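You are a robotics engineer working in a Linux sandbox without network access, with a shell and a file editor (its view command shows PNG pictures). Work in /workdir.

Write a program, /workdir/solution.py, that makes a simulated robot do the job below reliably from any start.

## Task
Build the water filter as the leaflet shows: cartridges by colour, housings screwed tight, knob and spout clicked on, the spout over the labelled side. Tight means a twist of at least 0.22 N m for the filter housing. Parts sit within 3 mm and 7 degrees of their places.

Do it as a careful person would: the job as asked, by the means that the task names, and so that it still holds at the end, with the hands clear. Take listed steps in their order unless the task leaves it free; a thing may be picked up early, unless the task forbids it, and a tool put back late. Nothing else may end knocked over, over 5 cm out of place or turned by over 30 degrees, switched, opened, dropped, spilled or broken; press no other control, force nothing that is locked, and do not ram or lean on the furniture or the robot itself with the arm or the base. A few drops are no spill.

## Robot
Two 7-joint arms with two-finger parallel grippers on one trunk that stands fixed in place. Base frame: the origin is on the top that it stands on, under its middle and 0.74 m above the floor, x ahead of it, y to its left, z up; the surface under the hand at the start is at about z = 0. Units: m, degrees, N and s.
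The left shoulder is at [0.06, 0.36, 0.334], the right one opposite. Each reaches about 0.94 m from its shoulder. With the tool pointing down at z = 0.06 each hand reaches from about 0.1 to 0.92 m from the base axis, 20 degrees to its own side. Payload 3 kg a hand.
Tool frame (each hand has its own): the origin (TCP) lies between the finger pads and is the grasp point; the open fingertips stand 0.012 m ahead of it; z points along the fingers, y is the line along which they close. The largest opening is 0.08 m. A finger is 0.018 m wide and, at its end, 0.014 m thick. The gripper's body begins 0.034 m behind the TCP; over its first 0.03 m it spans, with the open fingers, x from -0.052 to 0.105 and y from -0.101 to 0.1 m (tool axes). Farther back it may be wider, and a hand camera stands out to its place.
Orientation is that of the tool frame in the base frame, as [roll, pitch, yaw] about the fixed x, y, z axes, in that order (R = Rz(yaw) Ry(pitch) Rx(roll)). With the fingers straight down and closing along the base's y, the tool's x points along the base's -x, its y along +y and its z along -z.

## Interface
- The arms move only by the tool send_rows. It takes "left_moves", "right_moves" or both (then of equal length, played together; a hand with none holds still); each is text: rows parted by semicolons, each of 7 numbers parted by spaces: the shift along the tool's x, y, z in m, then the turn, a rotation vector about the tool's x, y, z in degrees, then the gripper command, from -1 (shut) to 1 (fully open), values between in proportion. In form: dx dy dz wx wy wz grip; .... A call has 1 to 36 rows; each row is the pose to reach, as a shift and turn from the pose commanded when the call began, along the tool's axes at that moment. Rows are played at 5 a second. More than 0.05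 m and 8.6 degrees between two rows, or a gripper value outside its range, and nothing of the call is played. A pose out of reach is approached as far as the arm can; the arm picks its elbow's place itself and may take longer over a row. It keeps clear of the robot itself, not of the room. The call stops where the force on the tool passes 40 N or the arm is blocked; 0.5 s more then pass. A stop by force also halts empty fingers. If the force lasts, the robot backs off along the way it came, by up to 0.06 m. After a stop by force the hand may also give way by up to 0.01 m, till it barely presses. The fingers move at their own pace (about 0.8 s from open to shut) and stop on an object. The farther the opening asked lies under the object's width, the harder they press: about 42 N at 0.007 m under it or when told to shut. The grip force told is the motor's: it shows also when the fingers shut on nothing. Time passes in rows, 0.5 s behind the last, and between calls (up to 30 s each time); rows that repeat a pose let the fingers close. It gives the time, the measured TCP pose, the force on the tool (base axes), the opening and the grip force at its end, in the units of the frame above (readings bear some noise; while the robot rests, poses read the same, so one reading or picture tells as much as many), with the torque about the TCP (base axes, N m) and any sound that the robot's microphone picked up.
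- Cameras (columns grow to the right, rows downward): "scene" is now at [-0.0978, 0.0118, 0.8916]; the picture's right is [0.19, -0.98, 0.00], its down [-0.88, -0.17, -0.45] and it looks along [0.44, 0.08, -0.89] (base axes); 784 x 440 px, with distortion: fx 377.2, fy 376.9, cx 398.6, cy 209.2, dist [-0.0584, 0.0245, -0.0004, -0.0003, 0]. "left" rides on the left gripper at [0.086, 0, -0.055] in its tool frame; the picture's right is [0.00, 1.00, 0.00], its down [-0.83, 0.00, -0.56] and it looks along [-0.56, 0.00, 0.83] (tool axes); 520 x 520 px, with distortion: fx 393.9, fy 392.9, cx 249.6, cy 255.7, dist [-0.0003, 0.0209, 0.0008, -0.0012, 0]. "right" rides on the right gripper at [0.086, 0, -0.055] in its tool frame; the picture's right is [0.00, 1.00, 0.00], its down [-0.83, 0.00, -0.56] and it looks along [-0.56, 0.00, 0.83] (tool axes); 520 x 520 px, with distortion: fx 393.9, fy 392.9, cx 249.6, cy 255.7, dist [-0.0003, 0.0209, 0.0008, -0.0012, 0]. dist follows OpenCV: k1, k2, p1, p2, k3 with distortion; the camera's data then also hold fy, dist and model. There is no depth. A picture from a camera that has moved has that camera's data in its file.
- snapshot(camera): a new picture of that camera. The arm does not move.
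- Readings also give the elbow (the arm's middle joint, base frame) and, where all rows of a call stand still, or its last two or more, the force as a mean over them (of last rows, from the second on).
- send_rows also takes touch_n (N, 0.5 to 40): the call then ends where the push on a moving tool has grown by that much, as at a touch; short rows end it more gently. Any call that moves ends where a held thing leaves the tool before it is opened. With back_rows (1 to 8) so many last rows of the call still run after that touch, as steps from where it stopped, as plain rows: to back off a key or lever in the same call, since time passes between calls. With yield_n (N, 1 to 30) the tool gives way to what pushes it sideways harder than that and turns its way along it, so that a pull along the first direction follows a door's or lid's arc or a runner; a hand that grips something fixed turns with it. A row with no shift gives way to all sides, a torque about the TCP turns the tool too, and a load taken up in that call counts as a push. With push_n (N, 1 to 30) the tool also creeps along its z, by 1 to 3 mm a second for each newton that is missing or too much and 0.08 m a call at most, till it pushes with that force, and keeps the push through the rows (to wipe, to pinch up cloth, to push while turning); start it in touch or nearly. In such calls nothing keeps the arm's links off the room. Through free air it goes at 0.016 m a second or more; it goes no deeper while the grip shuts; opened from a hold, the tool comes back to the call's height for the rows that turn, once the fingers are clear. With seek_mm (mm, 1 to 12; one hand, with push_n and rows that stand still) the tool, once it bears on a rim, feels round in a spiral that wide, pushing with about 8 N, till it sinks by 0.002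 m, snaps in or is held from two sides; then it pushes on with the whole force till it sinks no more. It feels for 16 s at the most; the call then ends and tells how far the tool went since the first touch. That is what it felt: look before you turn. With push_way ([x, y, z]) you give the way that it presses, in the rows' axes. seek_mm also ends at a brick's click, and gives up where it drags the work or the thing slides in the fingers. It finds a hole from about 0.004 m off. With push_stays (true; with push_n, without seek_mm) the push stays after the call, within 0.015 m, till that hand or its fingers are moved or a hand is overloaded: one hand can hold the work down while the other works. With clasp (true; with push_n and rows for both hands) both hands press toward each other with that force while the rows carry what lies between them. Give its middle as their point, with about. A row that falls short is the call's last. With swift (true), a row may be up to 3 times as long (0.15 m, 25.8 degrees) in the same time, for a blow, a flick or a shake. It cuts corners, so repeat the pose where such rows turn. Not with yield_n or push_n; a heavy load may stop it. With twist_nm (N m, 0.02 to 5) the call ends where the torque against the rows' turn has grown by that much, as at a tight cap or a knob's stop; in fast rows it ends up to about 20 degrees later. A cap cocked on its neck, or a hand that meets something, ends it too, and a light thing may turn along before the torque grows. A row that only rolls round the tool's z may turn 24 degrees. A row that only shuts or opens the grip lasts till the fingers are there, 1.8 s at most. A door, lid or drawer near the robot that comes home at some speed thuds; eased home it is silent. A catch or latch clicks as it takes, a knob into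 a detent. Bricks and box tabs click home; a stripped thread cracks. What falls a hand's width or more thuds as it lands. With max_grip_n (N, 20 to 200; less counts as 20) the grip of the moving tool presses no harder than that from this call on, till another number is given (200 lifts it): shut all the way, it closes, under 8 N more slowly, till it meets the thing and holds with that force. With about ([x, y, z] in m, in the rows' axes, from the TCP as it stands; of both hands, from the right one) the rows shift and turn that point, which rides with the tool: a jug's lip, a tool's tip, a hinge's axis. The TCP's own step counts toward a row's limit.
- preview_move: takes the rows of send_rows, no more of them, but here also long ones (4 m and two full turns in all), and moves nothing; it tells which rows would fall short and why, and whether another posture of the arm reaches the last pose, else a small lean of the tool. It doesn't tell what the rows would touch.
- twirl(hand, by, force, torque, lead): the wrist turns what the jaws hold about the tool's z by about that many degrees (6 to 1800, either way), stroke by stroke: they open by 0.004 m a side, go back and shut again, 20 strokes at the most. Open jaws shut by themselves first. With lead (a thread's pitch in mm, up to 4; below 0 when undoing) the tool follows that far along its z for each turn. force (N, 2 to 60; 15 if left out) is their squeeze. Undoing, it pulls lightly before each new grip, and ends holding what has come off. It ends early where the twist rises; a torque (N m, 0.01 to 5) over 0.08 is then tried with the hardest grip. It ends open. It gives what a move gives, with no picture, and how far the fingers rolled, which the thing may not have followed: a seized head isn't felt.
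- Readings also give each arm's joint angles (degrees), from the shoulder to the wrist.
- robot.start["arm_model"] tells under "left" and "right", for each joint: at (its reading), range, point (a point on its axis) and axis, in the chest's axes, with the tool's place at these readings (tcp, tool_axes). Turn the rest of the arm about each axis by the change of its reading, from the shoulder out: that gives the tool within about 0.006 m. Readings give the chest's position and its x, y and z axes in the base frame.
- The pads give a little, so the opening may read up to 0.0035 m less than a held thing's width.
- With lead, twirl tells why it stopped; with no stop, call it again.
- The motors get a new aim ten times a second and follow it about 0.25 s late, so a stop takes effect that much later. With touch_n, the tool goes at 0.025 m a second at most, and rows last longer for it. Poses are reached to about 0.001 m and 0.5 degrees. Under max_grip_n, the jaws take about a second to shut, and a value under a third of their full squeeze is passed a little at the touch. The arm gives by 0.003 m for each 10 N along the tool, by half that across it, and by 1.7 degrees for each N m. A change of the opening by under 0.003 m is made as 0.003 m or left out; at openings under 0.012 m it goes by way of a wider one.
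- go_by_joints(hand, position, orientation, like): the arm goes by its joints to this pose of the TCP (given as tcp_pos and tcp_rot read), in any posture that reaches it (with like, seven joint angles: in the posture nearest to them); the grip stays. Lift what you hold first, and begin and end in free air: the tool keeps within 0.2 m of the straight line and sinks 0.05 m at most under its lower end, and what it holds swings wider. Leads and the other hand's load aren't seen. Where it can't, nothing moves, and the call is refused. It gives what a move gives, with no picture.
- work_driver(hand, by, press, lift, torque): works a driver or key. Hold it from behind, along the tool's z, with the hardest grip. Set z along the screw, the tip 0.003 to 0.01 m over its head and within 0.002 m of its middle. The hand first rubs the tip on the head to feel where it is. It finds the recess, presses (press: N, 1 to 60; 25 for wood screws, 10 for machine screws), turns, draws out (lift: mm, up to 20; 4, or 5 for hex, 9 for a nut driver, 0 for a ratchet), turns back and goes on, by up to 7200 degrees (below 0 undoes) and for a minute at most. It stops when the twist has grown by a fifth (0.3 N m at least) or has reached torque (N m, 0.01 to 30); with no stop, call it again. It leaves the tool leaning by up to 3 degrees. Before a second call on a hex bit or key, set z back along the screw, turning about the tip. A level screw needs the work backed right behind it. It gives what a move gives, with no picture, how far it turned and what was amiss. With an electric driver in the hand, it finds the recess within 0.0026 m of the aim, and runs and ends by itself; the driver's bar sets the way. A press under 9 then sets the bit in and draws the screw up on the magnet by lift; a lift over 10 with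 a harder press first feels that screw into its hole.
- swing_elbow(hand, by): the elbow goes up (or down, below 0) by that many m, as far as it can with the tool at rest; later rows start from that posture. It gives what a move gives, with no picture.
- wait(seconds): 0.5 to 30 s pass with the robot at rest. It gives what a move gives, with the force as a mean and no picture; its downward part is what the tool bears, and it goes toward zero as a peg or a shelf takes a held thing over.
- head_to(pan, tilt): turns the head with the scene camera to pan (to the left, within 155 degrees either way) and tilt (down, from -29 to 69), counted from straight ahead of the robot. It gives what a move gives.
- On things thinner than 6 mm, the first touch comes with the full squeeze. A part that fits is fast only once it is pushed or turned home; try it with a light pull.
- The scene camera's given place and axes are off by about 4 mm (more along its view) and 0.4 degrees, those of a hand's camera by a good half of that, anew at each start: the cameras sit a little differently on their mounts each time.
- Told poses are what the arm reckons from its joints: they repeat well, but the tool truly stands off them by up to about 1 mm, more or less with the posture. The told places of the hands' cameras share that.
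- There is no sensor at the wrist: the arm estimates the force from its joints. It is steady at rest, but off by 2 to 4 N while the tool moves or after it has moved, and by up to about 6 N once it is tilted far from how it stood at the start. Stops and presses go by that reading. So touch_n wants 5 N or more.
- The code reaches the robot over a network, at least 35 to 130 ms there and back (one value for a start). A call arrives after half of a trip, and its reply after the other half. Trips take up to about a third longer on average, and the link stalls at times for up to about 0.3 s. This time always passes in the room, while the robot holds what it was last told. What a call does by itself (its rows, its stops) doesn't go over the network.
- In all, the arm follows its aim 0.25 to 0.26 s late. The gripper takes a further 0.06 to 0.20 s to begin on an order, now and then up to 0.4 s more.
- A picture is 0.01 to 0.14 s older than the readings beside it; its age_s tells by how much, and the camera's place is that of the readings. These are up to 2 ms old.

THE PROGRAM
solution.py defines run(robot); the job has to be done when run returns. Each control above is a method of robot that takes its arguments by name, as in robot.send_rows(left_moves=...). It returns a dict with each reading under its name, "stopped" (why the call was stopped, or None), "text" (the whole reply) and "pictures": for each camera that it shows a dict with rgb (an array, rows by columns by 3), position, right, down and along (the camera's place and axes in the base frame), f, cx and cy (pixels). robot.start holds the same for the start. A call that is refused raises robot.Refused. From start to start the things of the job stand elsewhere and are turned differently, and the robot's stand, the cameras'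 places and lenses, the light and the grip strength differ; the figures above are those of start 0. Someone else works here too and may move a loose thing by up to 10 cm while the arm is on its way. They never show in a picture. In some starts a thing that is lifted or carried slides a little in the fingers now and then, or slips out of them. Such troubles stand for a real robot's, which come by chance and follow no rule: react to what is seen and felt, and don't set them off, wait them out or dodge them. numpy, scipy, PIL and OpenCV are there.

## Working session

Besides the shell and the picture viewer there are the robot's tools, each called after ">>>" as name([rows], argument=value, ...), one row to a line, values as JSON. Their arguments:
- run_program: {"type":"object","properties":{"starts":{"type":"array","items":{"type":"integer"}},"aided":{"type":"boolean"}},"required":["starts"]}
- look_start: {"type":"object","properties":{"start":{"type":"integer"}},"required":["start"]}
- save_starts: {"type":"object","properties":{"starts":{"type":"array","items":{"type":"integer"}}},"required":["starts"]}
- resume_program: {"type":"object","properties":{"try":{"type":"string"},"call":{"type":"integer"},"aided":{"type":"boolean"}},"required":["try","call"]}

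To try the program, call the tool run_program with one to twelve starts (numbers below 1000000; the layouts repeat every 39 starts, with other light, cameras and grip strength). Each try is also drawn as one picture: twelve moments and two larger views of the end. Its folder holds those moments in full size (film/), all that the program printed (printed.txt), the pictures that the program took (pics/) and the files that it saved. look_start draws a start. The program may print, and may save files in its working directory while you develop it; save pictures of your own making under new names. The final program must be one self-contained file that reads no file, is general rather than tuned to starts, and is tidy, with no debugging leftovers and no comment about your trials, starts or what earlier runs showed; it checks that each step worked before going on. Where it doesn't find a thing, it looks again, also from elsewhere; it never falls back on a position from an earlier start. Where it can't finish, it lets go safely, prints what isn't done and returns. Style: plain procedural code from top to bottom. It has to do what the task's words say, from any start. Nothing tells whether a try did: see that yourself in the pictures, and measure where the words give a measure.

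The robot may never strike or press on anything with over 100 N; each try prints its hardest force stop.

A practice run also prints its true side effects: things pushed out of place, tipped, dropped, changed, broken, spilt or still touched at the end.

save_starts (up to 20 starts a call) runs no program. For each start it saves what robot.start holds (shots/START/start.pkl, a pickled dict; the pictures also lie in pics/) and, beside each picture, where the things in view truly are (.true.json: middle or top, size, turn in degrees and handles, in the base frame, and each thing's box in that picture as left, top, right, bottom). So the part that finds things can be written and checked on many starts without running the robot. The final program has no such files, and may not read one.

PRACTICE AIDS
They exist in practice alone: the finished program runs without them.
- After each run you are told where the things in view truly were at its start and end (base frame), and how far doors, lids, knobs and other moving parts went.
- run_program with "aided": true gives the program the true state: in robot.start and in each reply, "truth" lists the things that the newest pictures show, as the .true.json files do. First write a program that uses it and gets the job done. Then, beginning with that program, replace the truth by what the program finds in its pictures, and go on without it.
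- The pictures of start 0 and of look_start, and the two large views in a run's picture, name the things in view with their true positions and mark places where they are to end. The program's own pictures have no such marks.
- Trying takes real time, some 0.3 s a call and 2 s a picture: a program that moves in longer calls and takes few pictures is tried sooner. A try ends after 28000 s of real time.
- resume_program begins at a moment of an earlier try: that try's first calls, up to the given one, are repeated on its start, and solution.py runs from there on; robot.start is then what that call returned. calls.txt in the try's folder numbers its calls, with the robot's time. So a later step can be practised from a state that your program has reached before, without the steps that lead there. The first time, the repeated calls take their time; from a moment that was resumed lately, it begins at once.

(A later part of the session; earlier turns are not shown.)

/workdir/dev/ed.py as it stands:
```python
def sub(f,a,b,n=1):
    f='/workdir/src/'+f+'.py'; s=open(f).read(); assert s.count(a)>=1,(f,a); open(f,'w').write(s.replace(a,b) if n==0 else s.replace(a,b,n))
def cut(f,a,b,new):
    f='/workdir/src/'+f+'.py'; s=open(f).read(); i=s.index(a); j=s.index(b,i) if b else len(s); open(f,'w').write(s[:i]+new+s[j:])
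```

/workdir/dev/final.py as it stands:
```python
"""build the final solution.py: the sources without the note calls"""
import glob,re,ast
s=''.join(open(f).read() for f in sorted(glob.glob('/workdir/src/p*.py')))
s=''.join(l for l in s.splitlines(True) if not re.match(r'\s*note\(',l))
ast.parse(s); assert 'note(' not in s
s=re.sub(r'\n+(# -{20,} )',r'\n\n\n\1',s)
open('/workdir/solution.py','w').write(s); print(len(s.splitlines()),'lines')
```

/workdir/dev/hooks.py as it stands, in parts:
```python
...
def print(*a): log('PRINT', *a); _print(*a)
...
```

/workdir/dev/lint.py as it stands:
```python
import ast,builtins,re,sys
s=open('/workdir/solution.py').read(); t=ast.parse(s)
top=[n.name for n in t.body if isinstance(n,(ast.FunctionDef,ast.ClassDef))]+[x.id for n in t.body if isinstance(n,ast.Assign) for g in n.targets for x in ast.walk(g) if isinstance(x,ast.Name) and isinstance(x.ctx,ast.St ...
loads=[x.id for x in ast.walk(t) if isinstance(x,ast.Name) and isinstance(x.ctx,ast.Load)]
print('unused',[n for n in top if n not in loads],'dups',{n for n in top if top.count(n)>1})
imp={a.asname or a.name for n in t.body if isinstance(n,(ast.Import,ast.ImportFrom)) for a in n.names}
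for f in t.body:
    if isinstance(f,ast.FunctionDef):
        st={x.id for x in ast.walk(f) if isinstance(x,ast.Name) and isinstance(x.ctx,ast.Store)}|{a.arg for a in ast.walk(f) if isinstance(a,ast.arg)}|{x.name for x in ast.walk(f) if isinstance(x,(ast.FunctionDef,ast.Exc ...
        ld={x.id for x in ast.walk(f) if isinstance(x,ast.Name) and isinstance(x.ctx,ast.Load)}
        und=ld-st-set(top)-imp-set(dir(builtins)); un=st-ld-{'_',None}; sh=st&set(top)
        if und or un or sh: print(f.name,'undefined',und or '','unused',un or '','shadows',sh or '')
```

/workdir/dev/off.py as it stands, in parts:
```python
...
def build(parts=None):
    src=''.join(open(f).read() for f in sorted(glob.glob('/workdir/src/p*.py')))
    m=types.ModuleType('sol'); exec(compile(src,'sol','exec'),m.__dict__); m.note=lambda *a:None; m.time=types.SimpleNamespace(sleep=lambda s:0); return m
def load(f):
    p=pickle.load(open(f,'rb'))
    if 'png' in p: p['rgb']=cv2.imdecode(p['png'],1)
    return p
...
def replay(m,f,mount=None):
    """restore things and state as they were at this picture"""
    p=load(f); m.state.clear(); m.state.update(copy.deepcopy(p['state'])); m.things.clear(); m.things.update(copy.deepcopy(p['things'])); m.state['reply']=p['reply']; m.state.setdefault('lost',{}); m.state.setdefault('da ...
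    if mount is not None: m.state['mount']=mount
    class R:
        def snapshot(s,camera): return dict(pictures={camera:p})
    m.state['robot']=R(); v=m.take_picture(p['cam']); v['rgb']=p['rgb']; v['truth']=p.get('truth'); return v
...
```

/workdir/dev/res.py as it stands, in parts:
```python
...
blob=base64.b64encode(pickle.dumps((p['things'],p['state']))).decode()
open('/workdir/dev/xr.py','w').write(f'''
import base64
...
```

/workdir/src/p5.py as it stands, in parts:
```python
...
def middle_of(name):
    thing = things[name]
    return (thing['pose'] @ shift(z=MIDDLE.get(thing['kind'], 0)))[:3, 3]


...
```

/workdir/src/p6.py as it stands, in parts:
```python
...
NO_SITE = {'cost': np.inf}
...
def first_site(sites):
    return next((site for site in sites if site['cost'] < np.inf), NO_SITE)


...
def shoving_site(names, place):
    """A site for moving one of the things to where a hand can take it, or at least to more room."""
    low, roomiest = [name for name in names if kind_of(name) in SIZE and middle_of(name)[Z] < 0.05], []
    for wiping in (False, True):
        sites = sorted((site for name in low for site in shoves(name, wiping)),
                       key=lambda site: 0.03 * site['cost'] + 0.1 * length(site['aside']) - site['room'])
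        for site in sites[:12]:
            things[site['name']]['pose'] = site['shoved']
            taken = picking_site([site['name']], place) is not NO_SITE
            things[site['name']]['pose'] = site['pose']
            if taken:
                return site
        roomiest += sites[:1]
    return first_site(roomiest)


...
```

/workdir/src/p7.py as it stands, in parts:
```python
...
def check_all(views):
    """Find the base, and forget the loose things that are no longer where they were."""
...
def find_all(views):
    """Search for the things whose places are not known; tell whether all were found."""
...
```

```bash
cd /workdir && python3 - <<'E'
import sys; sys.path.insert(0,'dev')
from ed import *
sub('p6',"    return first_site(roomiest)\n","    return max(roomiest, key=lambda site: site['room'], default=NO_SITE)\n")
E
ls runs/047_start240 | head -20; cat > /tmp/r4.py <<'E'
import sys,time,os,glob; sys.path.insert(0,'/workdir/dev')
from off import *
m=build()
k=int(sys.argv[1])
runs=sorted(glob.glob('/workdir/runs/047_*')+glob.glob('/workdir/runs/045_*'))[k::2]
for r in runs:
    fs=sorted(glob.glob(r+'/c0*.pkl'))
    # first survey: pictures up to the first scene picture
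    sel=[]
    for f in fs:
        p=load(f); sel.append(f)
        if p['cam']=='scene': break
    vs=[replay(m,f) for f in sel]; t=time.time()
    ok=m.check_all(vs); al=ok and m.find_all(vs)
    tr={}
    for v in vs:
        for q in v['truth'] or []: tr[q['name']]=q
    rings=[np.array(q['centre']) for n,q in tr.items() if 'ring' in n or 'seal' in n]
    out=[]
    for n in ('ring 1','ring 2','ring 3'):
        if n in m.things and rings:
            e=np.array(rings)-m.middle_of(n); i=np.linalg.norm(e,axis=1).argmin(); out.append((i,round(1000*np.linalg.norm(e[i]),1)))
        else: out.append(None)
    print(r[-12:],len(vs),ok,al,out,[n for n in m.LOOSE if n not in m.things],round(time.time()-t),flush=True)
E
(OMP_NUM_THREADS=1 timeout 400 python3 /tmp/r4.py 0 > /tmp/r4a.txt 2>&1 & OMP_NUM_THREADS=1 timeout 400 python3 /tmp/r4.py 1 > /tmp/r4b.txt 2>&1; wait); cat /tmp/r4a.txt /tmp/r4b.txt
```

```text
c0006.pkl
c0007.pkl
c0008.pkl
c0011.pkl
c0013.pkl
c0015.pkl
c0017.pkl
c0021.pkl
c0023.pkl
c0025.pkl
c0027.pkl
c0030.pkl
c0031.pkl
c0032.pkl
c0036.pkl
c0039.pkl
c0046.pkl
c0049.pkl
c0051.pkl
c0055.pkl
045_start230 3 True True [(np.int64(0), np.float64(88.8)), (np.int64(0), np.float64(4.0)), (np.int64(0), np.float64(176.8))] [] 11
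045_start232 3 True True [(np.int64(0), np.float64(175.8)), (np.int64(0), np.float64(89.4)), (np.int64(0), np.float64(4.7))] [] 14
045_start234 3 True True [(np.int64(0), np.float64(88.5)), (np.int64(0), np.float64(175.6)), (np.int64(0), np.float64(2.8))] [] 11
045_start236 3 True True [(np.int64(0), np.float64(173.1)), (np.int64(0), np.float64(5.3)), (np.int64(0), np.float64(85.4))] [] 12
045_start238 3 True True [(np.int64(0), np.float64(81.5)), (np.int64(0), np.float64(175.8)), (np.int64(0), np.float64(5.3))] [] 10
047_start240 3 True True [(np.int64(0), np.float64(87.4)), (np.int64(0), np.float64(4.3)), (np.int64(0), np.float64(173.8))] [] 9
047_start242 3 True True [(np.int64(0), np.float64(1.7)), (np.int64(0), np.float64(173.5)), (np.int64(0), np.float64(86.5))] [] 12
047_start244 3 True True [(np.int64(0), np.float64(84.5)), (np.int64(0), np.float64(2.8)), (np.int64(0), np.float64(177.2))] [] 11
047_start246 3 True True [(np.int64(0), np.float64(90.2)), (np.int64(0), np.float64(178.6)), (np.int64(0), np.float64(3.3))] [] 10
047_start248 3 True True [(np.int64(0), np.float64(174.5)), (np.int64(0), np.float64(87.4)), (np.int64(0), np.float64(1.8))] [] 11
047_start250 3 True True [(np.int64(0), np.float64(88.7)), (np.int64(0), np.float64(174.7)), (np.int64(0), np.float64(3.9))] [] 10
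045_start231 3 True True [(np.int64(0), np.float64(90.5)), (np.int64(0), np.float64(177.3)), (np.int64(0), np.float64(0.6))] [] 14
045_start233 3 True True [(np.int64(0), np.float64(83.9)), (np.int64(0), np.float64(172.1)), (np.int64(0), np.float64(3.5))] [] 10
045_start235 3 True True [(np.int64(0), np.float64(173.8)), (np.int64(0), np.float64(86.9)), (np.int64(0), np.float64(2.9))] [] 10
045_start237 3 True True [(np.int64(0), np.float64(172.8)), (np.int64(0), np.float64(84.7)), (np.int64(0), np.float64(1.8))] [] 11
045_start239 3 True True [(np.int64(0), np.float64(177.8)), (np.int64(0), np.float64(85.8)), (np.int64(0), np.float64(3.1))] [] 9
047_start241 3 True True [(np.int64(0), np.float64(88.3)), (np.int64(0), np.float64(175.3)), (np.int64(0), np.float64(4.2))] [] 10
047_start243 3 True True [(np.int64(0), np.float64(175.0)), (np.int64(0), np.float64(2.0)), (np.int64(0), np.float64(88.2))] [] 15
047_start245 3 True True [(np.int64(0), np.float64(88.3)), (np.int64(0), np.float64(175.4)), (np.int64(0), np.float64(1.8))] [] 13
047_start247 3 True True [(np.int64(0), np.float64(174.3)), (np.int64(0), np.float64(87.0)), (np.int64(0), np.float64(2.7))] [] 10
047_start249 3 True True [(np.int64(0), np.float64(172.3)), (np.int64(0), np.float64(85.3)), (np.int64(0), np.float64(3.0))] [] 10
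047_start251 3 True True [(np.int64(0), np.float64(5.2)), (np.int64(0), np.float64(172.3)), (np.int64(0), np.float64(84.8))] [] 11
```

```bash
cd /workdir && python3 dev/final.py && python3 dev/lint.py; awk 'length>110' solution.py; grep -n "note(" solution.py; cp solution.py dev/final_v4.py; cp -r src src_bak10; wc -l solution.py; python3 -c "import ast;ast.parse(open('solution.py').read())"
```

```text
2165 lines
unused ['run'] dups set()
2165 solution.py
```

>>> run_program(starts=[252,253,254,255,256,257,258,259,260,261])

```text
start 252: the program ran to its end; ended at 1323 s after 678 calls; force stops 0; side effects: none; picture: runs/050_start252/film.png
truly, at the start (base frame, m): filter base middle [0.297, 0.048, 0.032], turned 90.0 degrees; sealing ring middle [0.455, 0.098, 0.023], turned -101.0 degrees; sediment cartridge middle [0.479, 0.296, 0.056], turned 15.0 degrees; sealing ring middle [0.438, 0.013, 0.023], turned -101.0 degrees; carbon cartridge middle [0.342, 0.376, 0.056], turned 179.0 degrees; sealing ring middle [0.421, -0.073, 0.023], turned -101.0 degrees; mineral cartridge middle [0.34, 0.289, 0.056], turned 159.0 degrees; filter housing middle [0.208, -0.296, 0.028], turned -101.0 degrees; filter housing middle [0.314, -0.479, 0.028], turned 16.0 degrees; filter housing middle [0.405, -0.312, 0.028], turned -179.0 degrees; valve knob middle [0.476, 0.233, 0.01], turned 52.0 degrees; filter spout middle [0.411, -0.171, 0.095], turned -11.0 degrees; filter leaflet middle [0.674, -0.062, 0.133], turned -91.0 degrees; ribbed parts board middle [0.433, -0.01, 0.016], turned -101.0 degrees
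truly, at the end (base frame, m): filter base middle [0.296, 0.048, 0.032], turned 90.0 degrees; sealing ring middle [0.295, -0.002, 0.039], turned -113.0 degrees; sediment cartridge middle [0.296, -0.087, 0.093], turned -10.0 degrees; sealing ring middle [0.297, 0.083, 0.039], turned -81.0 degrees; carbon cartridge middle [0.296, -0.002, 0.093], turned 165.0 degrees; sealing ring middle [0.297, -0.087, 0.04], turned -115.0 degrees; mineral cartridge middle [0.296, 0.083, 0.093], turned 174.0 degrees; filter housing middle [0.296, 0.083, 0.107], turned 116.0 degrees; filter housing middle [0.296, -0.087, 0.107], turned -165.0 degrees; filter housing middle [0.296, -0.002, 0.107], turned 163.0 degrees; valve knob middle [0.297, 0.2, 0.055], turned 81.0 degrees; filter spout middle [0.33, 0.153, 0.124], turned 90.0 degrees
Trouble: the housing 2 is not where it was
Trouble: the housing 2 left the fingers
The housing 2 is tight: it bore 0.59 N m after 1362 degrees.
Trouble: the housing 1 left the fingers
The housing 1 is tight: it bore 0.78 N m after 1090 degrees.
The housing 3 is tight: it bore 0.67 N m after 1088 degrees.
Trouble: the spout left the fingers
The filter is built.

start 253: the program ran to its end; ended at 838 s after 485 calls; force stops 0; side effects: none; picture: runs/050_start253/film.png
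truly, at the start (base frame, m): filter base middle [0.256, 0.098, 0.032], turned -77.0 degrees; sealing ring middle [0.47, 0.2, 0.023], turned -90.0 degrees; sediment cartridge middle [0.303, 0.431, 0.056], turned -78.0 degrees; sealing ring middle [0.47, 0.113, 0.023], turned -90.0 degrees; carbon cartridge middle [0.453, 0.548, 0.056], turned 87.0 degrees; sealing ring middle [0.47, 0.026, 0.023], turned -90.0 degrees; mineral cartridge middle [0.392, 0.328, 0.056], turned -175.0 degrees; filter housing middle [0.185, -0.237, 0.028], turned -91.0 degrees; filter housing middle [0.322, -0.338, 0.028], turned -177.0 degrees; filter housing middle [0.319, -0.21, 0.028], turned 13.0 degrees; valve knob middle [0.381, 0.202, 0.01], turned -96.0 degrees; filter spout middle [0.479, -0.072, 0.095], turned 0.0 degrees; filter leaflet middle [0.648, -0.018, 0.133], turned -86.0 degrees; ribbed parts board middle [0.47, 0.09, 0.016], turned -90.0 degrees
truly, at the end (base frame, m): filter base middle [0.255, 0.098, 0.032], turned -77.0 degrees; sealing ring middle [0.225, 0.229, 0.039], turned -49.0 degrees; sediment cartridge middle [0.226, 0.229, 0.093], turned -111.0 degrees; sealing ring middle [0.263, 0.063, 0.039], turned -152.0 degrees; carbon cartridge middle [0.244, 0.146, 0.093], turned 24.0 degrees; sealing ring middle [0.243, 0.146, 0.04], turned -52.0 degrees; mineral cartridge middle [0.263, 0.063, 0.093], turned 136.0 degrees; filter housing middle [0.262, 0.063, 0.107], turned -170.0 degrees; filter housing middle [0.244, 0.146, 0.107], turned 37.0 degrees; filter housing middle [0.226, 0.229, 0.107], turned -71.0 degrees; valve knob middle [0.288, -0.051, 0.055], turned -144.0 degrees; filter spout middle [0.245, -0.011, 0.124], turned -79.0 degrees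; lid middle [0.69, -0.69, 0.283], turned -90.0 degrees
The housing 1 is tight: it bore 0.87 N m after 1088 degrees.
The housing 2 is tight: it bore 0.56 N m after 1091 degrees.
The housing 3 is tight: it bore 0.83 N m after 1091 degrees.
The filter is built.

start 254: the program ran to its end; ended at 1085 s after 577 calls; force stops 0; side effects: none; picture: runs/050_start254/film.png
truly, at the start (base frame, m): filter base middle [0.261, 0.063, 0.032], turned -104.0 degrees; sealing ring middle [0.437, 0.13, 0.023], turned -79.0 degrees; sediment cartridge middle [0.367, 0.336, 0.056], turned 65.0 degrees; sealing ring middle [0.455, 0.044, 0.023], turned -79.0 degrees; carbon cartridge middle [0.388, 0.416, 0.056], turned 165.0 degrees; sealing ring middle [0.472, -0.041, 0.023], turned -79.0 degrees; mineral cartridge middle [0.393, 0.27, 0.056], turned 177.0 degrees; filter housing middle [0.355, -0.202, 0.028], turned 32.0 degrees; filter housing middle [0.304, -0.348, 0.028], turned -41.0 degrees; filter housing middle [0.507, -0.229, 0.028], turned -90.0 degrees; valve knob middle [0.443, 0.37, 0.01], turned -178.0 degrees; filter spout middle [0.501, -0.135, 0.095], turned 11.0 degrees; filter leaflet middle [0.65, -0.039, 0.133], turned -90.0 degrees; ribbed parts board middle [0.459, 0.022, 0.016], turned -79.0 degrees
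truly, at the end (base frame, m): filter base middle [0.259, 0.063, 0.032], turned -104.0 degrees; sealing ring middle [0.27, 0.112, 0.04], turned -134.0 degrees; sediment cartridge middle [0.29, 0.194, 0.093], turned 81.0 degrees; sealing ring middle [0.252, 0.028, 0.039], turned -79.0 degrees; carbon cartridge middle [0.27, 0.111, 0.093], turned 152.0 degrees; sealing ring middle [0.291, 0.193, 0.04], turned -20.0 degrees; mineral cartridge middle [0.25, 0.029, 0.093], turned 149.0 degrees; filter housing middle [0.271, 0.111, 0.107], turned 39.0 degrees; filter housing middle [0.29, 0.194, 0.107], turned -94.0 degrees; filter housing middle [0.251, 0.029, 0.107], turned -158.0 degrees; valve knob middle [0.223, -0.085, 0.055], turned 93.0 degrees; filter spout middle [0.202, -0.032, 0.124], turned -103.0 degrees
The housing 3 is tight: it bore 0.54 N m after 1089 degrees.
The housing 1 is tight: it bore 0.61 N m after 1086 degrees.
Trouble: the housing 2 left the fingers
Trouble: no hand can take the part
Trouble: no hand can take the part
The housing 2 is tight: it bore 0.63 N m after 1093 degrees.
Trouble: the spout left the fingers
The filter is built.

start 255: the program ran to its end; ended at 972 s after 549 calls; force stops 0; side effects: none; picture: runs/050_start255/film.png
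truly, at the start (base frame, m): filter base middle [0.292, 0.031, 0.032], turned -77.0 degrees; sealing ring middle [0.46, 0.145, 0.023], turned -90.0 degrees; sediment cartridge middle [0.462, 0.402, 0.056], turned 22.0 degrees; sealing ring middle [0.46, 0.058, 0.023], turned -90.0 degrees; carbon cartridge middle [0.299, 0.355, 0.056], turned 4.0 degrees; sealing ring middle [0.46, -0.029, 0.023], turned -90.0 degrees; mineral cartridge middle [0.36, 0.278, 0.056], turned 156.0 degrees; filter housing middle [0.249, -0.238, 0.028], turned 143.0 degrees; filter housing middle [0.307, -0.414, 0.028], turned 72.0 degrees; filter housing middle [0.447, -0.275, 0.028], turned 25.0 degrees; valve knob middle [0.432, 0.255, 0.01], turned -152.0 degrees; filter spout middle [0.47, -0.127, 0.095], turned 0.0 degrees; filter leaflet middle [0.639, 0.043, 0.133], turned -96.0 degrees; ribbed parts board middle [0.46, 0.035, 0.016], turned -90.0 degrees
truly, at the end (base frame, m): filter base middle [0.292, 0.033, 0.032], turned -77.0 degrees; sediment cartridge middle [0.263, 0.164, 0.093], turned 72.0 degrees; sealing ring middle [0.282, 0.082, 0.04], turned -76.0 degrees; carbon cartridge middle [0.281, 0.082, 0.093], turned 17.0 degrees; sealing ring middle [0.263, 0.164, 0.04], turned -35.0 degrees; mineral cartridge middle [0.299, -0.001, 0.093], turned 168.0 degrees; filter housing middle [0.3, -0.001, 0.107], turned -145.0 degrees; filter housing middle [0.281, 0.082, 0.107], turned -53.0 degrees; filter housing middle [0.263, 0.165, 0.107], turned -115.0 degrees; valve knob middle [0.325, -0.116, 0.055], turned 80.0 degrees; filter spout middle [0.282, -0.077, 0.124], turned -78.0 degrees
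Trouble: the beige cartridge left the fingers
The housing 1 is tight: it bore 0.54 N m after 1091 degrees.
The housing 2 is tight: it bore 0.73 N m after 1088 degrees.
The housing 3 is tight: it bore 0.62 N m after 1091 degrees.
Trouble: the knob is not where it was
The filter is built.

start 256: the program ran to its end; ended at 923 s after 529 calls; force stops 0; side effects: none; picture: runs/050_start256/film.png
truly, at the start (base frame, m): filter base middle [0.245, 0.075, 0.032], turned 85.0 degrees; sealing ring middle [0.439, 0.135, 0.023], turned -95.0 degrees; sediment cartridge middle [0.314, 0.377, 0.056], turned -146.0 degrees; sealing ring middle [0.432, 0.048, 0.023], turned -95.0 degrees; carbon cartridge middle [0.387, 0.465, 0.056], turned -80.0 degrees; sealing ring middle [0.425, -0.039, 0.023], turned -95.0 degrees; mineral cartridge middle [0.381, 0.265, 0.056], turned -175.0 degrees; filter housing middle [0.244, -0.241, 0.028], turned -85.0 degrees; filter housing middle [0.352, -0.373, 0.028], turned -70.0 degrees; filter housing middle [0.496, -0.276, 0.028], turned 126.0 degrees; valve knob middle [0.382, 0.358, 0.01], turned 5.0 degrees; filter spout middle [0.426, -0.137, 0.095], turned -5.0 degrees; filter leaflet middle [0.6, 0.043, 0.133], turned -90.0 degrees; ribbed parts board middle [0.43, 0.025, 0.016], turned -95.0 degrees
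truly, at the end (base frame, m): filter base middle [0.246, 0.075, 0.032], turned 86.0 degrees; sealing ring middle [0.242, 0.026, 0.039], turned -100.0 degrees; sediment cartridge middle [0.236, -0.059, 0.093], turned -149.0 degrees; sealing ring middle [0.249, 0.109, 0.04], turned -58.0 degrees; carbon cartridge middle [0.242, 0.024, 0.093], turned -173.0 degrees; mineral cartridge middle [0.249, 0.11, 0.093], turned -150.0 degrees; filter housing middle [0.242, 0.025, 0.107], turned 107.0 degrees; filter housing middle [0.236, -0.06, 0.107], turned -103.0 degrees; filter housing middle [0.249, 0.11, 0.107], turned -77.0 degrees; valve knob middle [0.258, 0.226, 0.055], turned 15.0 degrees; filter spout middle [0.287, 0.177, 0.124], turned 86.0 degrees; lid middle [0.64, -0.74, 0.283], turned -90.0 degrees
Trouble: the ring 1 left the fingers
The housing 2 is tight: it bore 0.63 N m after 1090 degrees.
The housing 3 is tight: it bore 0.61 N m after 1093 degrees.
The housing 1 is tight: it bore 0.50 N m after 1089 degrees.
The filter is built.

start 257: the program ran to its end; ended at 781 s after 449 calls; force stops 0; side effects: none; picture: runs/050_start257/film.png
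truly, at the start (base frame, m): filter base middle [0.299, 0.036, 0.032], turned 104.0 degrees; sealing ring middle [0.486, 0.248, 0.023], turned -99.0 degrees; sediment cartridge middle [0.346, 0.349, 0.056], turned -134.0 degrees; sealing ring middle [0.472, 0.162, 0.023], turned -99.0 degrees; carbon cartridge middle [0.436, 0.435, 0.056], turned 59.0 degrees; sealing ring middle [0.458, 0.077, 0.023], turned -99.0 degrees; mineral cartridge middle [0.281, 0.307, 0.056], turned -177.0 degrees; filter housing middle [0.151, -0.169, 0.028], turned -93.0 degrees; filter housing middle [0.348, -0.331, 0.028], turned 57.0 degrees; filter housing middle [0.349, -0.202, 0.065], turned -111.0 degrees; valve knob middle [0.618, 0.3, 0.01], turned 115.0 degrees; filter spout middle [0.453, -0.022, 0.095], turned -9.0 degrees; filter leaflet middle [0.665, 0.039, 0.133], turned -92.0 degrees; ribbed parts board middle [0.469, 0.14, 0.016], turned -99.0 degrees
truly, at the end (base frame, m): filter base middle [0.299, 0.035, 0.032], turned 104.0 degrees; sediment cartridge middle [0.332, -0.095, 0.093], turned -120.0 degrees; sealing ring middle [0.312, -0.012, 0.039], turned -141.0 degrees; carbon cartridge middle [0.311, -0.014, 0.093], turned -31.0 degrees; sealing ring middle [0.289, 0.069, 0.04], turned -100.0 degrees; mineral cartridge middle [0.29, 0.07, 0.093], turned 136.0 degrees; filter housing middle [0.29, 0.069, 0.107], turned 59.0 degrees; filter housing middle [0.311, -0.013, 0.107], turned -115.0 degrees; filter housing middle [0.332, -0.095, 0.107], turned -106.0 degrees; valve knob middle [0.261, 0.183, 0.055], turned 84.0 degrees; filter spout middle [0.305, 0.146, 0.124], turned 106.0 degrees; lid middle [0.69, -0.69, 0.283], turned -90.0 degrees
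The housing 3 is tight: it bore 0.33 N m after 1091 degrees.
The housing 2 is tight: it bore 0.70 N m after 1089 degrees.
The housing 1 is tight: it bore 0.58 N m after 1089 degrees.
The filter is built.

start 258: the program ran to its end; ended at 813 s after 467 calls; force stops 0; side effects: none; picture: runs/050_start258/film.png
truly, at the start (base frame, m): filter base middle [0.278, 0.077, 0.032], turned -101.0 degrees; sealing ring middle [0.45, 0.169, 0.023], turned -86.0 degrees; sediment cartridge middle [0.389, 0.405, 0.056], turned 174.0 degrees; sealing ring middle [0.456, 0.082, 0.023], turned -86.0 degrees; carbon cartridge middle [0.496, 0.516, 0.056], turned 23.0 degrees; sealing ring middle [0.462, -0.005, 0.023], turned -86.0 degrees; mineral cartridge middle [0.229, 0.302, 0.056], turned 71.0 degrees; filter housing middle [0.258, -0.223, 0.065], turned -74.0 degrees; filter housing middle [0.328, -0.371, 0.028], turned 111.0 degrees; filter housing middle [0.493, -0.265, 0.028], turned -55.0 degrees; valve knob middle [0.462, 0.262, 0.01], turned -107.0 degrees; filter spout middle [0.478, -0.102, 0.095], turned 4.0 degrees; filter leaflet middle [0.647, 0.125, 0.133], turned -95.0 degrees; ribbed parts board middle [0.458, 0.059, 0.016], turned -86.0 degrees
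truly, at the end (base frame, m): filter base middle [0.278, 0.076, 0.032], turned -101.0 degrees; sediment cartridge middle [0.303, 0.208, 0.093], turned 149.0 degrees; sealing ring middle [0.302, 0.209, 0.04], turned -52.0 degrees; carbon cartridge middle [0.287, 0.125, 0.093], turned -19.0 degrees; sealing ring middle [0.286, 0.126, 0.039], turned -36.0 degrees; mineral cartridge middle [0.271, 0.042, 0.093], turned 29.0 degrees; filter housing middle [0.303, 0.209, 0.107], turned -62.0 degrees; filter housing middle [0.271, 0.042, 0.107], turned 141.0 degrees; filter housing middle [0.287, 0.126, 0.107], turned -49.0 degrees; valve knob middle [0.249, -0.073, 0.055], turned -163.0 degrees; filter spout middle [0.225, -0.02, 0.124], turned -101.0 degrees; lid middle [0.69, -0.69, 0.283], turned -90.0 degrees
The housing 3 is tight: it bore 0.63 N m after 1089 degrees.
The housing 1 is tight: it bore 0.84 N m after 1089 degrees.
Trouble: the housing 2 left the fingers
The housing 2 is tight: it bore 0.54 N m after 1382 degrees.
The filter is built.

start 259: the program ran to its end; ended at 979 s after 506 calls; force stops 0; side effects: none; picture: runs/050_start259/film.png
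truly, at the start (base frame, m): filter base middle [0.313, -0.022, 0.032], turned -88.0 degrees; sealing ring middle [0.447, 0.089, 0.023], turned -79.0 degrees; sediment cartridge middle [0.349, 0.255, 0.056], turned -64.0 degrees; sealing ring middle [0.463, 0.003, 0.023], turned -79.0 degrees; carbon cartridge middle [0.272, 0.387, 0.056], turned 136.0 degrees; sealing ring middle [0.48, -0.082, 0.023], turned -79.0 degrees; mineral cartridge middle [0.173, 0.103, 0.056], turned 79.0 degrees; filter housing middle [0.279, -0.3, 0.028], turned -33.0 degrees; filter housing middle [0.273, -0.439, 0.028], turned -145.0 degrees; filter housing middle [0.426, -0.315, 0.028], turned 110.0 degrees; valve knob middle [0.471, 0.199, 0.01], turned 59.0 degrees; filter spout middle [0.508, -0.176, 0.095], turned 11.0 degrees; filter leaflet middle [0.675, -0.033, 0.133], turned -90.0 degrees; ribbed parts board middle [0.468, -0.019, 0.016], turned -79.0 degrees
truly, at the end (base frame, m): filter base middle [0.313, -0.022, 0.032], turned -89.0 degrees; sediment cartridge middle [0.31, 0.113, 0.093], turned -62.0 degrees; sealing ring middle [0.311, 0.028, 0.04], turned -92.0 degrees; carbon cartridge middle [0.312, 0.028, 0.093], turned 92.0 degrees; sealing ring middle [0.31, 0.112, 0.04], turned -32.0 degrees; mineral cartridge middle [0.314, -0.056, 0.093], turned 95.0 degrees; filter housing middle [0.309, 0.113, 0.107], turned 85.0 degrees; filter housing middle [0.314, -0.057, 0.107], turned 155.0 degrees; filter housing middle [0.312, 0.028, 0.107], turned -66.0 degrees; valve knob middle [0.317, -0.174, 0.055], turned -15.0 degrees; filter spout middle [0.282, -0.128, 0.124], turned -89.0 degrees
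The housing 2 is tight: it bore 0.50 N m after 1089 degrees.
The housing 1 is tight: it bore 0.64 N m after 1089 degrees.
Trouble: the housing 3 is not where it was
Trouble: the part is not to be seen
Trouble: the part is not to be seen
The housing 3 is tight: it bore 0.89 N m after 1089 degrees.
The filter is built.

start 260: the program ran to its end; ended at 966 s after 529 calls; force stops 0; side effects: none; picture: runs/050_start260/film.png
truly, at the start (base frame, m): filter base middle [0.242, 0.115, 0.032], turned -106.0 degrees; sealing ring middle [0.431, 0.286, 0.023], turned -87.0 degrees; sediment cartridge middle [0.321, 0.464, 0.056], turned 91.0 degrees; sealing ring middle [0.435, 0.2, 0.023], turned -87.0 degrees; carbon cartridge middle [0.259, 0.54, 0.056], turned 152.0 degrees; sealing ring middle [0.439, 0.113, 0.023], turned -87.0 degrees; mineral cartridge middle [0.225, 0.347, 0.056], turned -171.0 degrees; filter housing middle [0.094, -0.144, 0.028], turned -176.0 degrees; filter housing middle [0.274, -0.346, 0.028], turned 169.0 degrees; filter housing middle [0.416, -0.178, 0.028], turned 0.0 degrees; valve knob middle [0.398, 0.415, 0.01], turned 44.0 degrees; filter spout middle [0.454, 0.015, 0.095], turned 3.0 degrees; filter leaflet middle [0.612, 0.096, 0.133], turned -92.0 degrees; ribbed parts board middle [0.436, 0.177, 0.016], turned -87.0 degrees
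truly, at the end (base frame, m): filter base middle [0.242, 0.116, 0.032], turned -106.0 degrees; sealing ring middle [0.28, 0.245, 0.039], turned -58.0 degrees; sediment cartridge middle [0.28, 0.246, 0.093], turned 59.0 degrees; sealing ring middle [0.256, 0.163, 0.04], turned -63.0 degrees; carbon cartridge middle [0.256, 0.164, 0.093], turned 45.0 degrees; sealing ring middle [0.232, 0.083, 0.039], turned -149.0 degrees; mineral cartridge middle [0.232, 0.082, 0.093], turned 158.0 degrees; filter housing middle [0.232, 0.082, 0.107], turned -138.0 degrees; filter housing middle [0.256, 0.164, 0.107], turned 178.0 degrees; filter housing middle [0.28, 0.246, 0.107], turned -58.0 degrees; valve knob middle [0.199, -0.03, 0.055], turned 13.0 degrees; filter spout middle [0.181, 0.024, 0.124], turned -106.0 degrees; lid middle [0.64, -0.64, 0.283], turned -90.0 degrees
The housing 2 is tight: it bore 0.89 N m after 1090 degrees.
The housing 3 is tight: it bore 0.72 N m after 1091 degrees.
The housing 1 is tight: it bore 0.91 N m after 1089 degrees.
The filter is built.

start 261: the program ran to its end; ended at 798 s after 488 calls; force stops 0; side effects: none; picture: runs/050_start261/film.png
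truly, at the start (base frame, m): filter base middle [0.338, 0.075, 0.032], turned -92.0 degrees; sealing ring middle [0.468, 0.199, 0.023], turned -88.0 degrees; sediment cartridge middle [0.258, 0.386, 0.056], turned -22.0 degrees; sealing ring middle [0.471, 0.112, 0.023], turned -88.0 degrees; carbon cartridge middle [0.466, 0.375, 0.056], turned 27.0 degrees; sealing ring middle [0.474, 0.025, 0.023], turned -88.0 degrees; mineral cartridge middle [0.231, 0.257, 0.056], turned -89.0 degrees; filter housing middle [0.215, -0.115, 0.028], turned 113.0 degrees; filter housing middle [0.216, -0.302, 0.028], turned -65.0 degrees; filter housing middle [0.423, -0.215, 0.028], turned -117.0 degrees; valve knob middle [0.39, 0.359, 0.01], turned 31.0 degrees; filter spout middle [0.487, -0.072, 0.095], turned 2.0 degrees; filter leaflet middle [0.64, 0.075, 0.133], turned -87.0 degrees; ribbed parts board middle [0.471, 0.089, 0.016], turned -88.0 degrees
truly, at the end (base frame, m): filter base middle [0.337, 0.076, 0.032], turned -92.0 degrees; sealing ring middle [0.341, 0.211, 0.04], turned -133.0 degrees; sediment cartridge middle [0.342, 0.211, 0.093], turned -85.0 degrees; sealing ring middle [0.338, 0.127, 0.039], turned -59.0 degrees; carbon cartridge middle [0.338, 0.125, 0.093], turned 25.0 degrees; mineral cartridge middle [0.335, 0.042, 0.093], turned -92.0 degrees; filter housing middle [0.338, 0.126, 0.107], turned -57.0 degrees; filter housing middle [0.335, 0.041, 0.107], turned -54.0 degrees; filter housing middle [0.342, 0.211, 0.107], turned -76.0 degrees; valve knob middle [0.331, -0.076, 0.055], turned -46.0 degrees; filter spout middle [0.299, -0.027, 0.124], turned -93.0 degrees; lid middle [0.69, -0.69, 0.283], turned -90.0 degrees
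The housing 3 is tight: it bore 0.56 N m after 1089 degrees.
The housing 1 is tight: it bore 0.67 N m after 1089 degrees.
The housing 2 is tight: it bore 0.55 N m after 1090 degrees.
The filter is built.
```

```bash
cd /workdir && ls runs/050_start255 runs/050_start255/film | head -40; cat > /tmp/chk.py <<'E'
import re,sys,numpy as np
txt=open(sys.argv[1]).read()
for blk in txt.strip().split('\n'):
    s,line=blk.split('|')
    it=[(n.strip(),np.array(eval(p)),float(t)) for n,p,t in re.findall(r'([a-z ]+) middle (\[[^\]]*\]), turned (-?[\d.]+)',line)]
    b=[i for i in it if i[0]=='filter base'][0]; a=np.radians(b[2]); R=np.array([[np.cos(a),np.sin(a)],[-np.sin(a),np.cos(a)]])
    out=[]
    for n,p,t in it:
        q=R@(p-b[1])[:2]*1000
        if n in('filter base','lid'): continue
        out.append('%s(%.0f,%.0f,%.0f)%s'%(n.split()[0][:4] if 'cartr' in n else n.split()[1][:4],q[0],q[1],p[2]*1000,' d%.0f'%(t-b[2]) if 'spout' in n else ''))
    print(s,' '.join(out))
E
cat > /tmp/e50.txt <<'E'
252|filter base middle [0.296, 0.048, 0.032], turned 90.0 degrees; sealing ring middle [0.295, -0.002, 0.039], turned -113.0 degrees; sediment cartridge middle [0.296, -0.087, 0.093], turned -10.0 degrees; sealing ring middle [0.297, 0.083, 0.039], turned -81.0 degrees; carbon cartridge middle [0.296, -0.002, 0.093], turned 165.0 degrees; sealing ring middle [0.297, -0.087, 0.04], turned -115.0 degrees; mineral cartridge middle [0.296, 0.083, 0.093], turned 174.0 degrees; filter housing middle [0.296, 0.083, 0.107], turned 116.0 degrees; filter housing middle [0.296, -0.087, 0.107], turned -165.0 degrees; filter housing middle [0.296, -0.002, 0.107], turned 163.0 degrees; valve knob middle [0.297, 0.2, 0.055], turned 81.0 degrees; filter spout middle [0.33, 0.153, 0.124], turned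 90.0 degrees
255|filter base middle [0.292, 0.033, 0.032], turned -77.0 degrees; sediment cartridge middle [0.263, 0.164, 0.093], turned 72.0 degrees; sealing ring middle [0.282, 0.082, 0.04], turned -76.0 degrees; carbon cartridge middle [0.281, 0.082, 0.093], turned 17.0 degrees; sealing ring middle [0.263, 0.164, 0.04], turned -35.0 degrees; mineral cartridge middle [0.299, -0.001, 0.093], turned 168.0 degrees; filter housing middle [0.3, -0.001, 0.107], turned -145.0 degrees; filter housing middle [0.281, 0.082, 0.107], turned -53.0 degrees; filter housing middle [0.263, 0.165, 0.107], turned -115.0 degrees; valve knob middle [0.325, -0.116, 0.055], turned 80.0 degrees; filter spout middle [0.282, -0.077, 0.124], turned -78.0 degrees
256|filter base middle [0.246, 0.075, 0.032], turned 86.0 degrees; sealing ring middle [0.242, 0.026, 0.039], turned -100.0 degrees; sediment cartridge middle [0.236, -0.059, 0.093], turned -149.0 degrees; sealing ring middle [0.249, 0.109, 0.04], turned -58.0 degrees; carbon cartridge middle [0.242, 0.024, 0.093], turned -173.0 degrees; mineral cartridge middle [0.249, 0.11, 0.093], turned -150.0 degrees; filter housing middle [0.242, 0.025, 0.107], turned 107.0 degrees; filter housing middle [0.236, -0.06, 0.107], turned -103.0 degrees; filter housing middle [0.249, 0.11, 0.107], turned -77.0 degrees; valve knob middle [0.258, 0.226, 0.055], turned 15.0 degrees; filter spout middle [0.287, 0.177, 0.124], turned 86.0 degrees
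257|filter base middle [0.299, 0.035, 0.032], turned 104.0 degrees; sediment cartridge middle [0.332, -0.095, 0.093], turned -120.0 degrees; sealing ring middle [0.312, -0.012, 0.039], turned -141.0 degrees; carbon cartridge middle [0.311, -0.014, 0.093], turned -31.0 degrees; sealing ring middle [0.289, 0.069, 0.04], turned -100.0 degrees; mineral cartridge middle [0.29, 0.07, 0.093], turned 136.0 degrees; filter housing middle [0.29, 0.069, 0.107], turned 59.0 degrees; filter housing middle [0.311, -0.013, 0.107], turned -115.0 degrees; filter housing middle [0.332, -0.095, 0.107], turned -106.0 degrees; valve knob middle [0.261, 0.183, 0.055], turned 84.0 degrees; filter spout middle [0.305, 0.146, 0.124], turned 106.0 degrees
253|filter base middle [0.255, 0.098, 0.032], turned -77.0 degrees; sealing ring middle [0.225, 0.229, 0.039], turned -49.0 degrees; sediment cartridge middle [0.226, 0.229, 0.093], turned -111.0 degrees; sealing ring middle [0.263, 0.063, 0.039], turned -152.0 degrees; carbon cartridge middle [0.244, 0.146, 0.093], turned 24.0 degrees; sealing ring middle [0.243, 0.146, 0.04], turned -52.0 degrees; mineral cartridge middle [0.263, 0.063, 0.093], turned 136.0 degrees; filter housing middle [0.262, 0.063, 0.107], turned -170.0 degrees; filter housing middle [0.244, 0.146, 0.107], turned 37.0 degrees; filter housing middle [0.226, 0.229, 0.107], turned -71.0 degrees; valve knob middle [0.288, -0.051, 0.055], turned -144.0 degrees; filter spout middle [0.245, -0.011, 0.124], turned -79.0 degrees
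254|filter base middle [0.259, 0.063, 0.032], turned -104.0 degrees; sealing ring middle [0.27, 0.112, 0.04], turned -134.0 degrees; sediment cartridge middle [0.29, 0.194, 0.093], turned 81.0 degrees; sealing ring middle [0.252, 0.028, 0.039], turned -79.0 degrees; carbon cartridge middle [0.27, 0.111, 0.093], turned 152.0 degrees; sealing ring middle [0.291, 0.193, 0.04], turned -20.0 degrees; mineral cartridge middle [0.25, 0.029, 0.093], turned 149.0 degrees; filter housing middle [0.271, 0.111, 0.107], turned 39.0 degrees; filter housing middle [0.29, 0.194, 0.107], turned -94.0 degrees; filter housing middle [0.251, 0.029, 0.107], turned -158.0 degrees; valve knob middle [0.223, -0.085, 0.055], turned 93.0 degrees; filter spout middle [0.202, -0.032, 0.124], turned -103.0 degrees
258|filter base middle [0.278, 0.076, 0.032], turned -101.0 degrees; sediment cartridge middle [0.303, 0.208, 0.093], turned 149.0 degrees; sealing ring middle [0.302, 0.209, 0.04], turned -52.0 degrees; carbon cartridge middle [0.287, 0.125, 0.093], turned -19.0 degrees; sealing ring middle [0.286, 0.126, 0.039], turned -36.0 degrees; mineral cartridge middle [0.271, 0.042, 0.093], turned 29.0 degrees; filter housing middle [0.303, 0.209, 0.107], turned -62.0 degrees; filter housing middle [0.271, 0.042, 0.107], turned 141.0 degrees; filter housing middle [0.287, 0.126, 0.107], turned -49.0 degrees; valve knob middle [0.249, -0.073, 0.055], turned -163.0 degrees; filter spout middle [0.225, -0.02, 0.124], turned -101.0 degrees
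259|filter base middle [0.313, -0.022, 0.032], turned -89.0 degrees; sediment cartridge middle [0.31, 0.113, 0.093], turned -62.0 degrees; sealing ring middle [0.311, 0.028, 0.04], turned -92.0 degrees; carbon cartridge middle [0.312, 0.028, 0.093], turned 92.0 degrees; sealing ring middle [0.31, 0.112, 0.04], turned -32.0 degrees; mineral cartridge middle [0.314, -0.056, 0.093], turned 95.0 degrees; filter housing middle [0.309, 0.113, 0.107], turned 85.0 degrees; filter housing middle [0.314, -0.057, 0.107], turned 155.0 degrees; filter housing middle [0.312, 0.028, 0.107], turned -66.0 degrees; valve knob middle [0.317, -0.174, 0.055], turned -15.0 degrees; filter spout middle [0.282, -0.128, 0.124], turned -89.0 degrees
260|filter base middle [0.242, 0.116, 0.032], turned -106.0 degrees; sealing ring middle [0.28, 0.245, 0.039], turned -58.0 degrees; sediment cartridge middle [0.28, 0.246, 0.093], turned 59.0 degrees; sealing ring middle [0.256, 0.163, 0.04], turned -63.0 degrees; carbon cartridge middle [0.256, 0.164, 0.093], turned 45.0 degrees; sealing ring middle [0.232, 0.083, 0.039], turned -149.0 degrees; mineral cartridge middle [0.232, 0.082, 0.093], turned 158.0 degrees; filter housing middle [0.232, 0.082, 0.107], turned -138.0 degrees; filter housing middle [0.256, 0.164, 0.107], turned 178.0 degrees; filter housing middle [0.28, 0.246, 0.107], turned -58.0 degrees; valve knob middle [0.199, -0.03, 0.055], turned 13.0 degrees; filter spout middle [0.181, 0.024, 0.124], turned -106.0 degrees
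261|filter base middle [0.337, 0.076, 0.032], turned -92.0 degrees; sealing ring middle [0.341, 0.211, 0.04], turned -133.0 degrees; sediment cartridge middle [0.342, 0.211, 0.093], turned -85.0 degrees; sealing ring middle [0.338, 0.127, 0.039], turned -59.0 degrees; carbon cartridge middle [0.338, 0.125, 0.093], turned 25.0 degrees; mineral cartridge middle [0.335, 0.042, 0.093], turned -92.0 degrees; filter housing middle [0.338, 0.126, 0.107], turned -57.0 degrees; filter housing middle [0.335, 0.041, 0.107], turned -54.0 degrees; filter housing middle [0.342, 0.211, 0.107], turned -76.0 degrees; valve knob middle [0.331, -0.076, 0.055], turned -46.0 degrees; filter spout middle [0.299, -0.027, 0.124], turned -93.0 degrees
E
python3 /tmp/chk.py /tmp/e50.txt | sort
```

```text
runs/050_start255:
calls.txt
film
film.png
pics
printed.txt
solution.py

runs/050_start255/film:
00_0s.png
01_42s.png
02_79s.png
03_117s.png
04_170s.png
05_239s.png
06_294s.png
07_435s.png
08_600s.png
09_742s.png
10_854s.png
11_972s.png
252 ring(-50,1,39) sedi(-135,-0,93) ring(35,-1,39) carb(-50,-0,93) ring(-135,-1,40) mine(35,0,93) hous(35,0,107) hous(-135,-0,107) hous(-50,-0,107) knob(152,-1,55) spou(105,-34,124) d0
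253 ring(-134,0,39) sedi(-134,1,93) ring(36,-0,39) carb(-49,0,93) ring(-49,-1,40) mine(36,-0,93) hous(36,-1,107) hous(-49,0,107) hous(-134,1,107) knob(153,-1,55) spou(104,-34,124) d-2
254 ring(-50,-1,40) sedi(-135,-2,93) ring(36,2,39) carb(-49,-1,93) ring(-134,-0,40) mine(35,-1,93) hous(-49,0,107) hous(-135,-2,107) hous(35,0,107) knob(152,1,55) spou(106,-32,124) d1
255 sedi(-134,1,93) ring(-50,1,40) carb(-50,0,93) ring(-134,1,40) mine(35,-1,93) hous(35,0,107) hous(-50,0,107) hous(-135,1,107) knob(153,-1,55) spou(105,-34,124) d-1
256 ring(-49,1,39) sedi(-134,1,93) ring(34,-1,40) carb(-51,0,93) mine(35,-1,93) hous(-50,1,107) hous(-135,1,107) hous(35,-1,107) knob(151,-1,55) spou(105,-34,124) d0
257 sedi(-134,-1,93) ring(-49,-1,39) carb(-50,0,93) ring(35,1,40) mine(36,0,93) hous(35,1,107) hous(-49,-0,107) hous(-134,-1,107) knob(153,1,55) spou(106,-33,124) d2
258 sedi(-134,-1,93) ring(-135,-2,40) carb(-50,-1,93) ring(-51,-2,39) mine(35,-0,93) hous(-135,-1,107) hous(35,-0,107) hous(-51,-1,107) knob(152,-0,55) spou(104,-34,124) d0
259 sedi(-135,-1,93) ring(-50,-1,40) carb(-50,-0,93) ring(-134,-1,40) mine(34,0,93) hous(-135,-2,107) hous(35,0,107) hous(-50,-0,107) knob(152,1,55) spou(105,-33,124) d0
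260 ring(-134,1,39) sedi(-135,1,93) ring(-49,1,40) carb(-50,0,93) ring(34,-1,39) mine(35,-0,93) hous(35,-0,107) hous(-50,0,107) hous(-135,1,107) knob(152,-1,55) spou(105,-33,124) d0
261 ring(-135,-1,40) sedi(-135,0,93) ring(-51,-1,39) carb(-49,-1,93) mine(34,-1,93) hous(-50,-1,107) hous(35,-1,107) hous(-135,0,107) knob(152,-1,55) spou(104,-34,124) d-1
```

View /workdir/runs/050_start256/film.png

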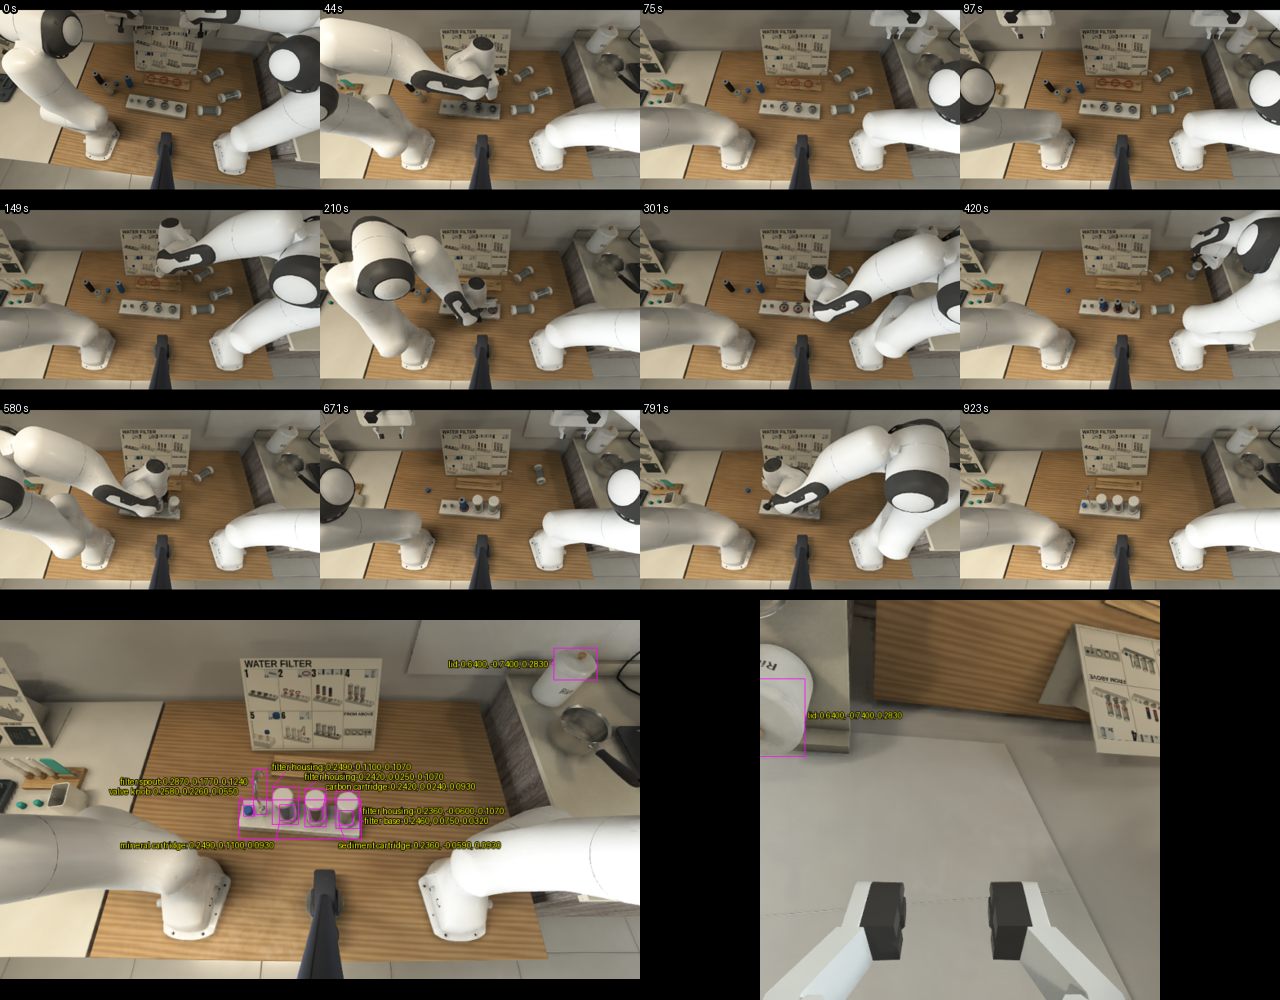

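```bash
cd /workdir && ls runs/050_start256/pics | head -6; cat runs/050_start256/pics/$(ls runs/050_start256/pics | grep json | sed -n 20p) | head -c 700; cat > /tmp/ringchk.py <<'E'
import glob,json,cv2,numpy as np,sys
cases=eval(sys.argv[1]); ims=[]
for run,(bx,by,yaw),X in cases:
    a=np.radians(yaw); c=np.array([bx+X*np.cos(a),by+X*np.sin(a),0.041])
    t=np.linspace(0,2*np.pi,40,endpoint=False); P=c+0.026*np.c_[np.cos(t),np.sin(t),0*t]
    best=None
    for f in sorted(glob.glob(f'runs/{run}/pics/*.json')):
        j=json.load(open(f))
        if 'scene' in f: continue
        pos=np.array(j['position']); R=np.array([j['right'],j['down'],j['along']]); q=(P-pos)@R.T
        if q[:,2].min()<0.05 or q[:,2].mean()>0.3: continue
        uv=q[:,:2]/q[:,2:]*j['f']+[j['cx'],j['cy']]
        if uv.min()<10 or uv.max()>510: continue
        im=cv2.imread(f[:-5]+'.png').astype(float); px=im[uv[:,1].astype(int),uv[:,0].astype(int)]
        s=((px[:,2]>1.6*px[:,1])&(px[:,2]>1.6*px[:,0])).mean()
        if s>0.35: best=(s,f,uv,im) if best is None or s>=best[0]-0.15 else best
    s,f,uv,im=best; m=uv.mean(0).astype(int); r=int(np.ptp(uv,axis=0).max()*0.9)
    cr=cv2.copyMakeBorder(im.astype(np.uint8),r,r,r,r,0)[m[1]:m[1]+2*r,m[0]:m[0]+2*r]; cr=cv2.resize(cr,(260,260))
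    for p in (uv-m+r)*130/r: cv2.circle(cr,tuple(int(x) for x in p),1,(0,255,0),-1)
    cv2.putText(cr,run[-3:]+' '+f.split('/')[-1][:8],(4,16),0,0.55,(255,255,0),2); ims.append(cr); print(run,f,s)
cv2.imwrite('/tmp/rings.png',np.hstack(ims))
E
python3 /tmp/ringchk.py "[('050_start255',(.292,.033,-77),.035),('050_start256',(.246,.075,86),-.135),('050_start257',(.299,.035,104),-.135),('050_start258',(.278,.076,-101),.035),('050_start259',(.313,-.022,-89),.035),('050_start261',(.337,.076,-92),.035)]"
```

```text
000_left.json
000_left.png
000_right.json
000_right.png
000_scene.json
000_scene.png
{"position": [0.341, 0.3591, 0.5611], "right": [-0.0006, 1.0, -0.0019], "down": [0.9999, 0.0006, -0.0156], "along": [-0.0156, -0.0019, -0.9999], "f": 393.9, "cx": 249.6, "cy": 255.7, "fy": 392.9, "dist": [-0.0003, 0.0209, 0.0008, -0.0012, 0], "model": "radial", "age_s": 0.027}050_start255 runs/050_start255/pics/224_right.json 0.85
050_start256 runs/050_start256/pics/202_right.json 0.6
050_start257 runs/050_start257/pics/143_right.json 0.375
050_start258 runs/050_start258/pics/195_right.json 0.575
050_start259 runs/050_start259/pics/139_left.json 0.675
050_start261 runs/050_start261/pics/443_right.json 0.425
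```

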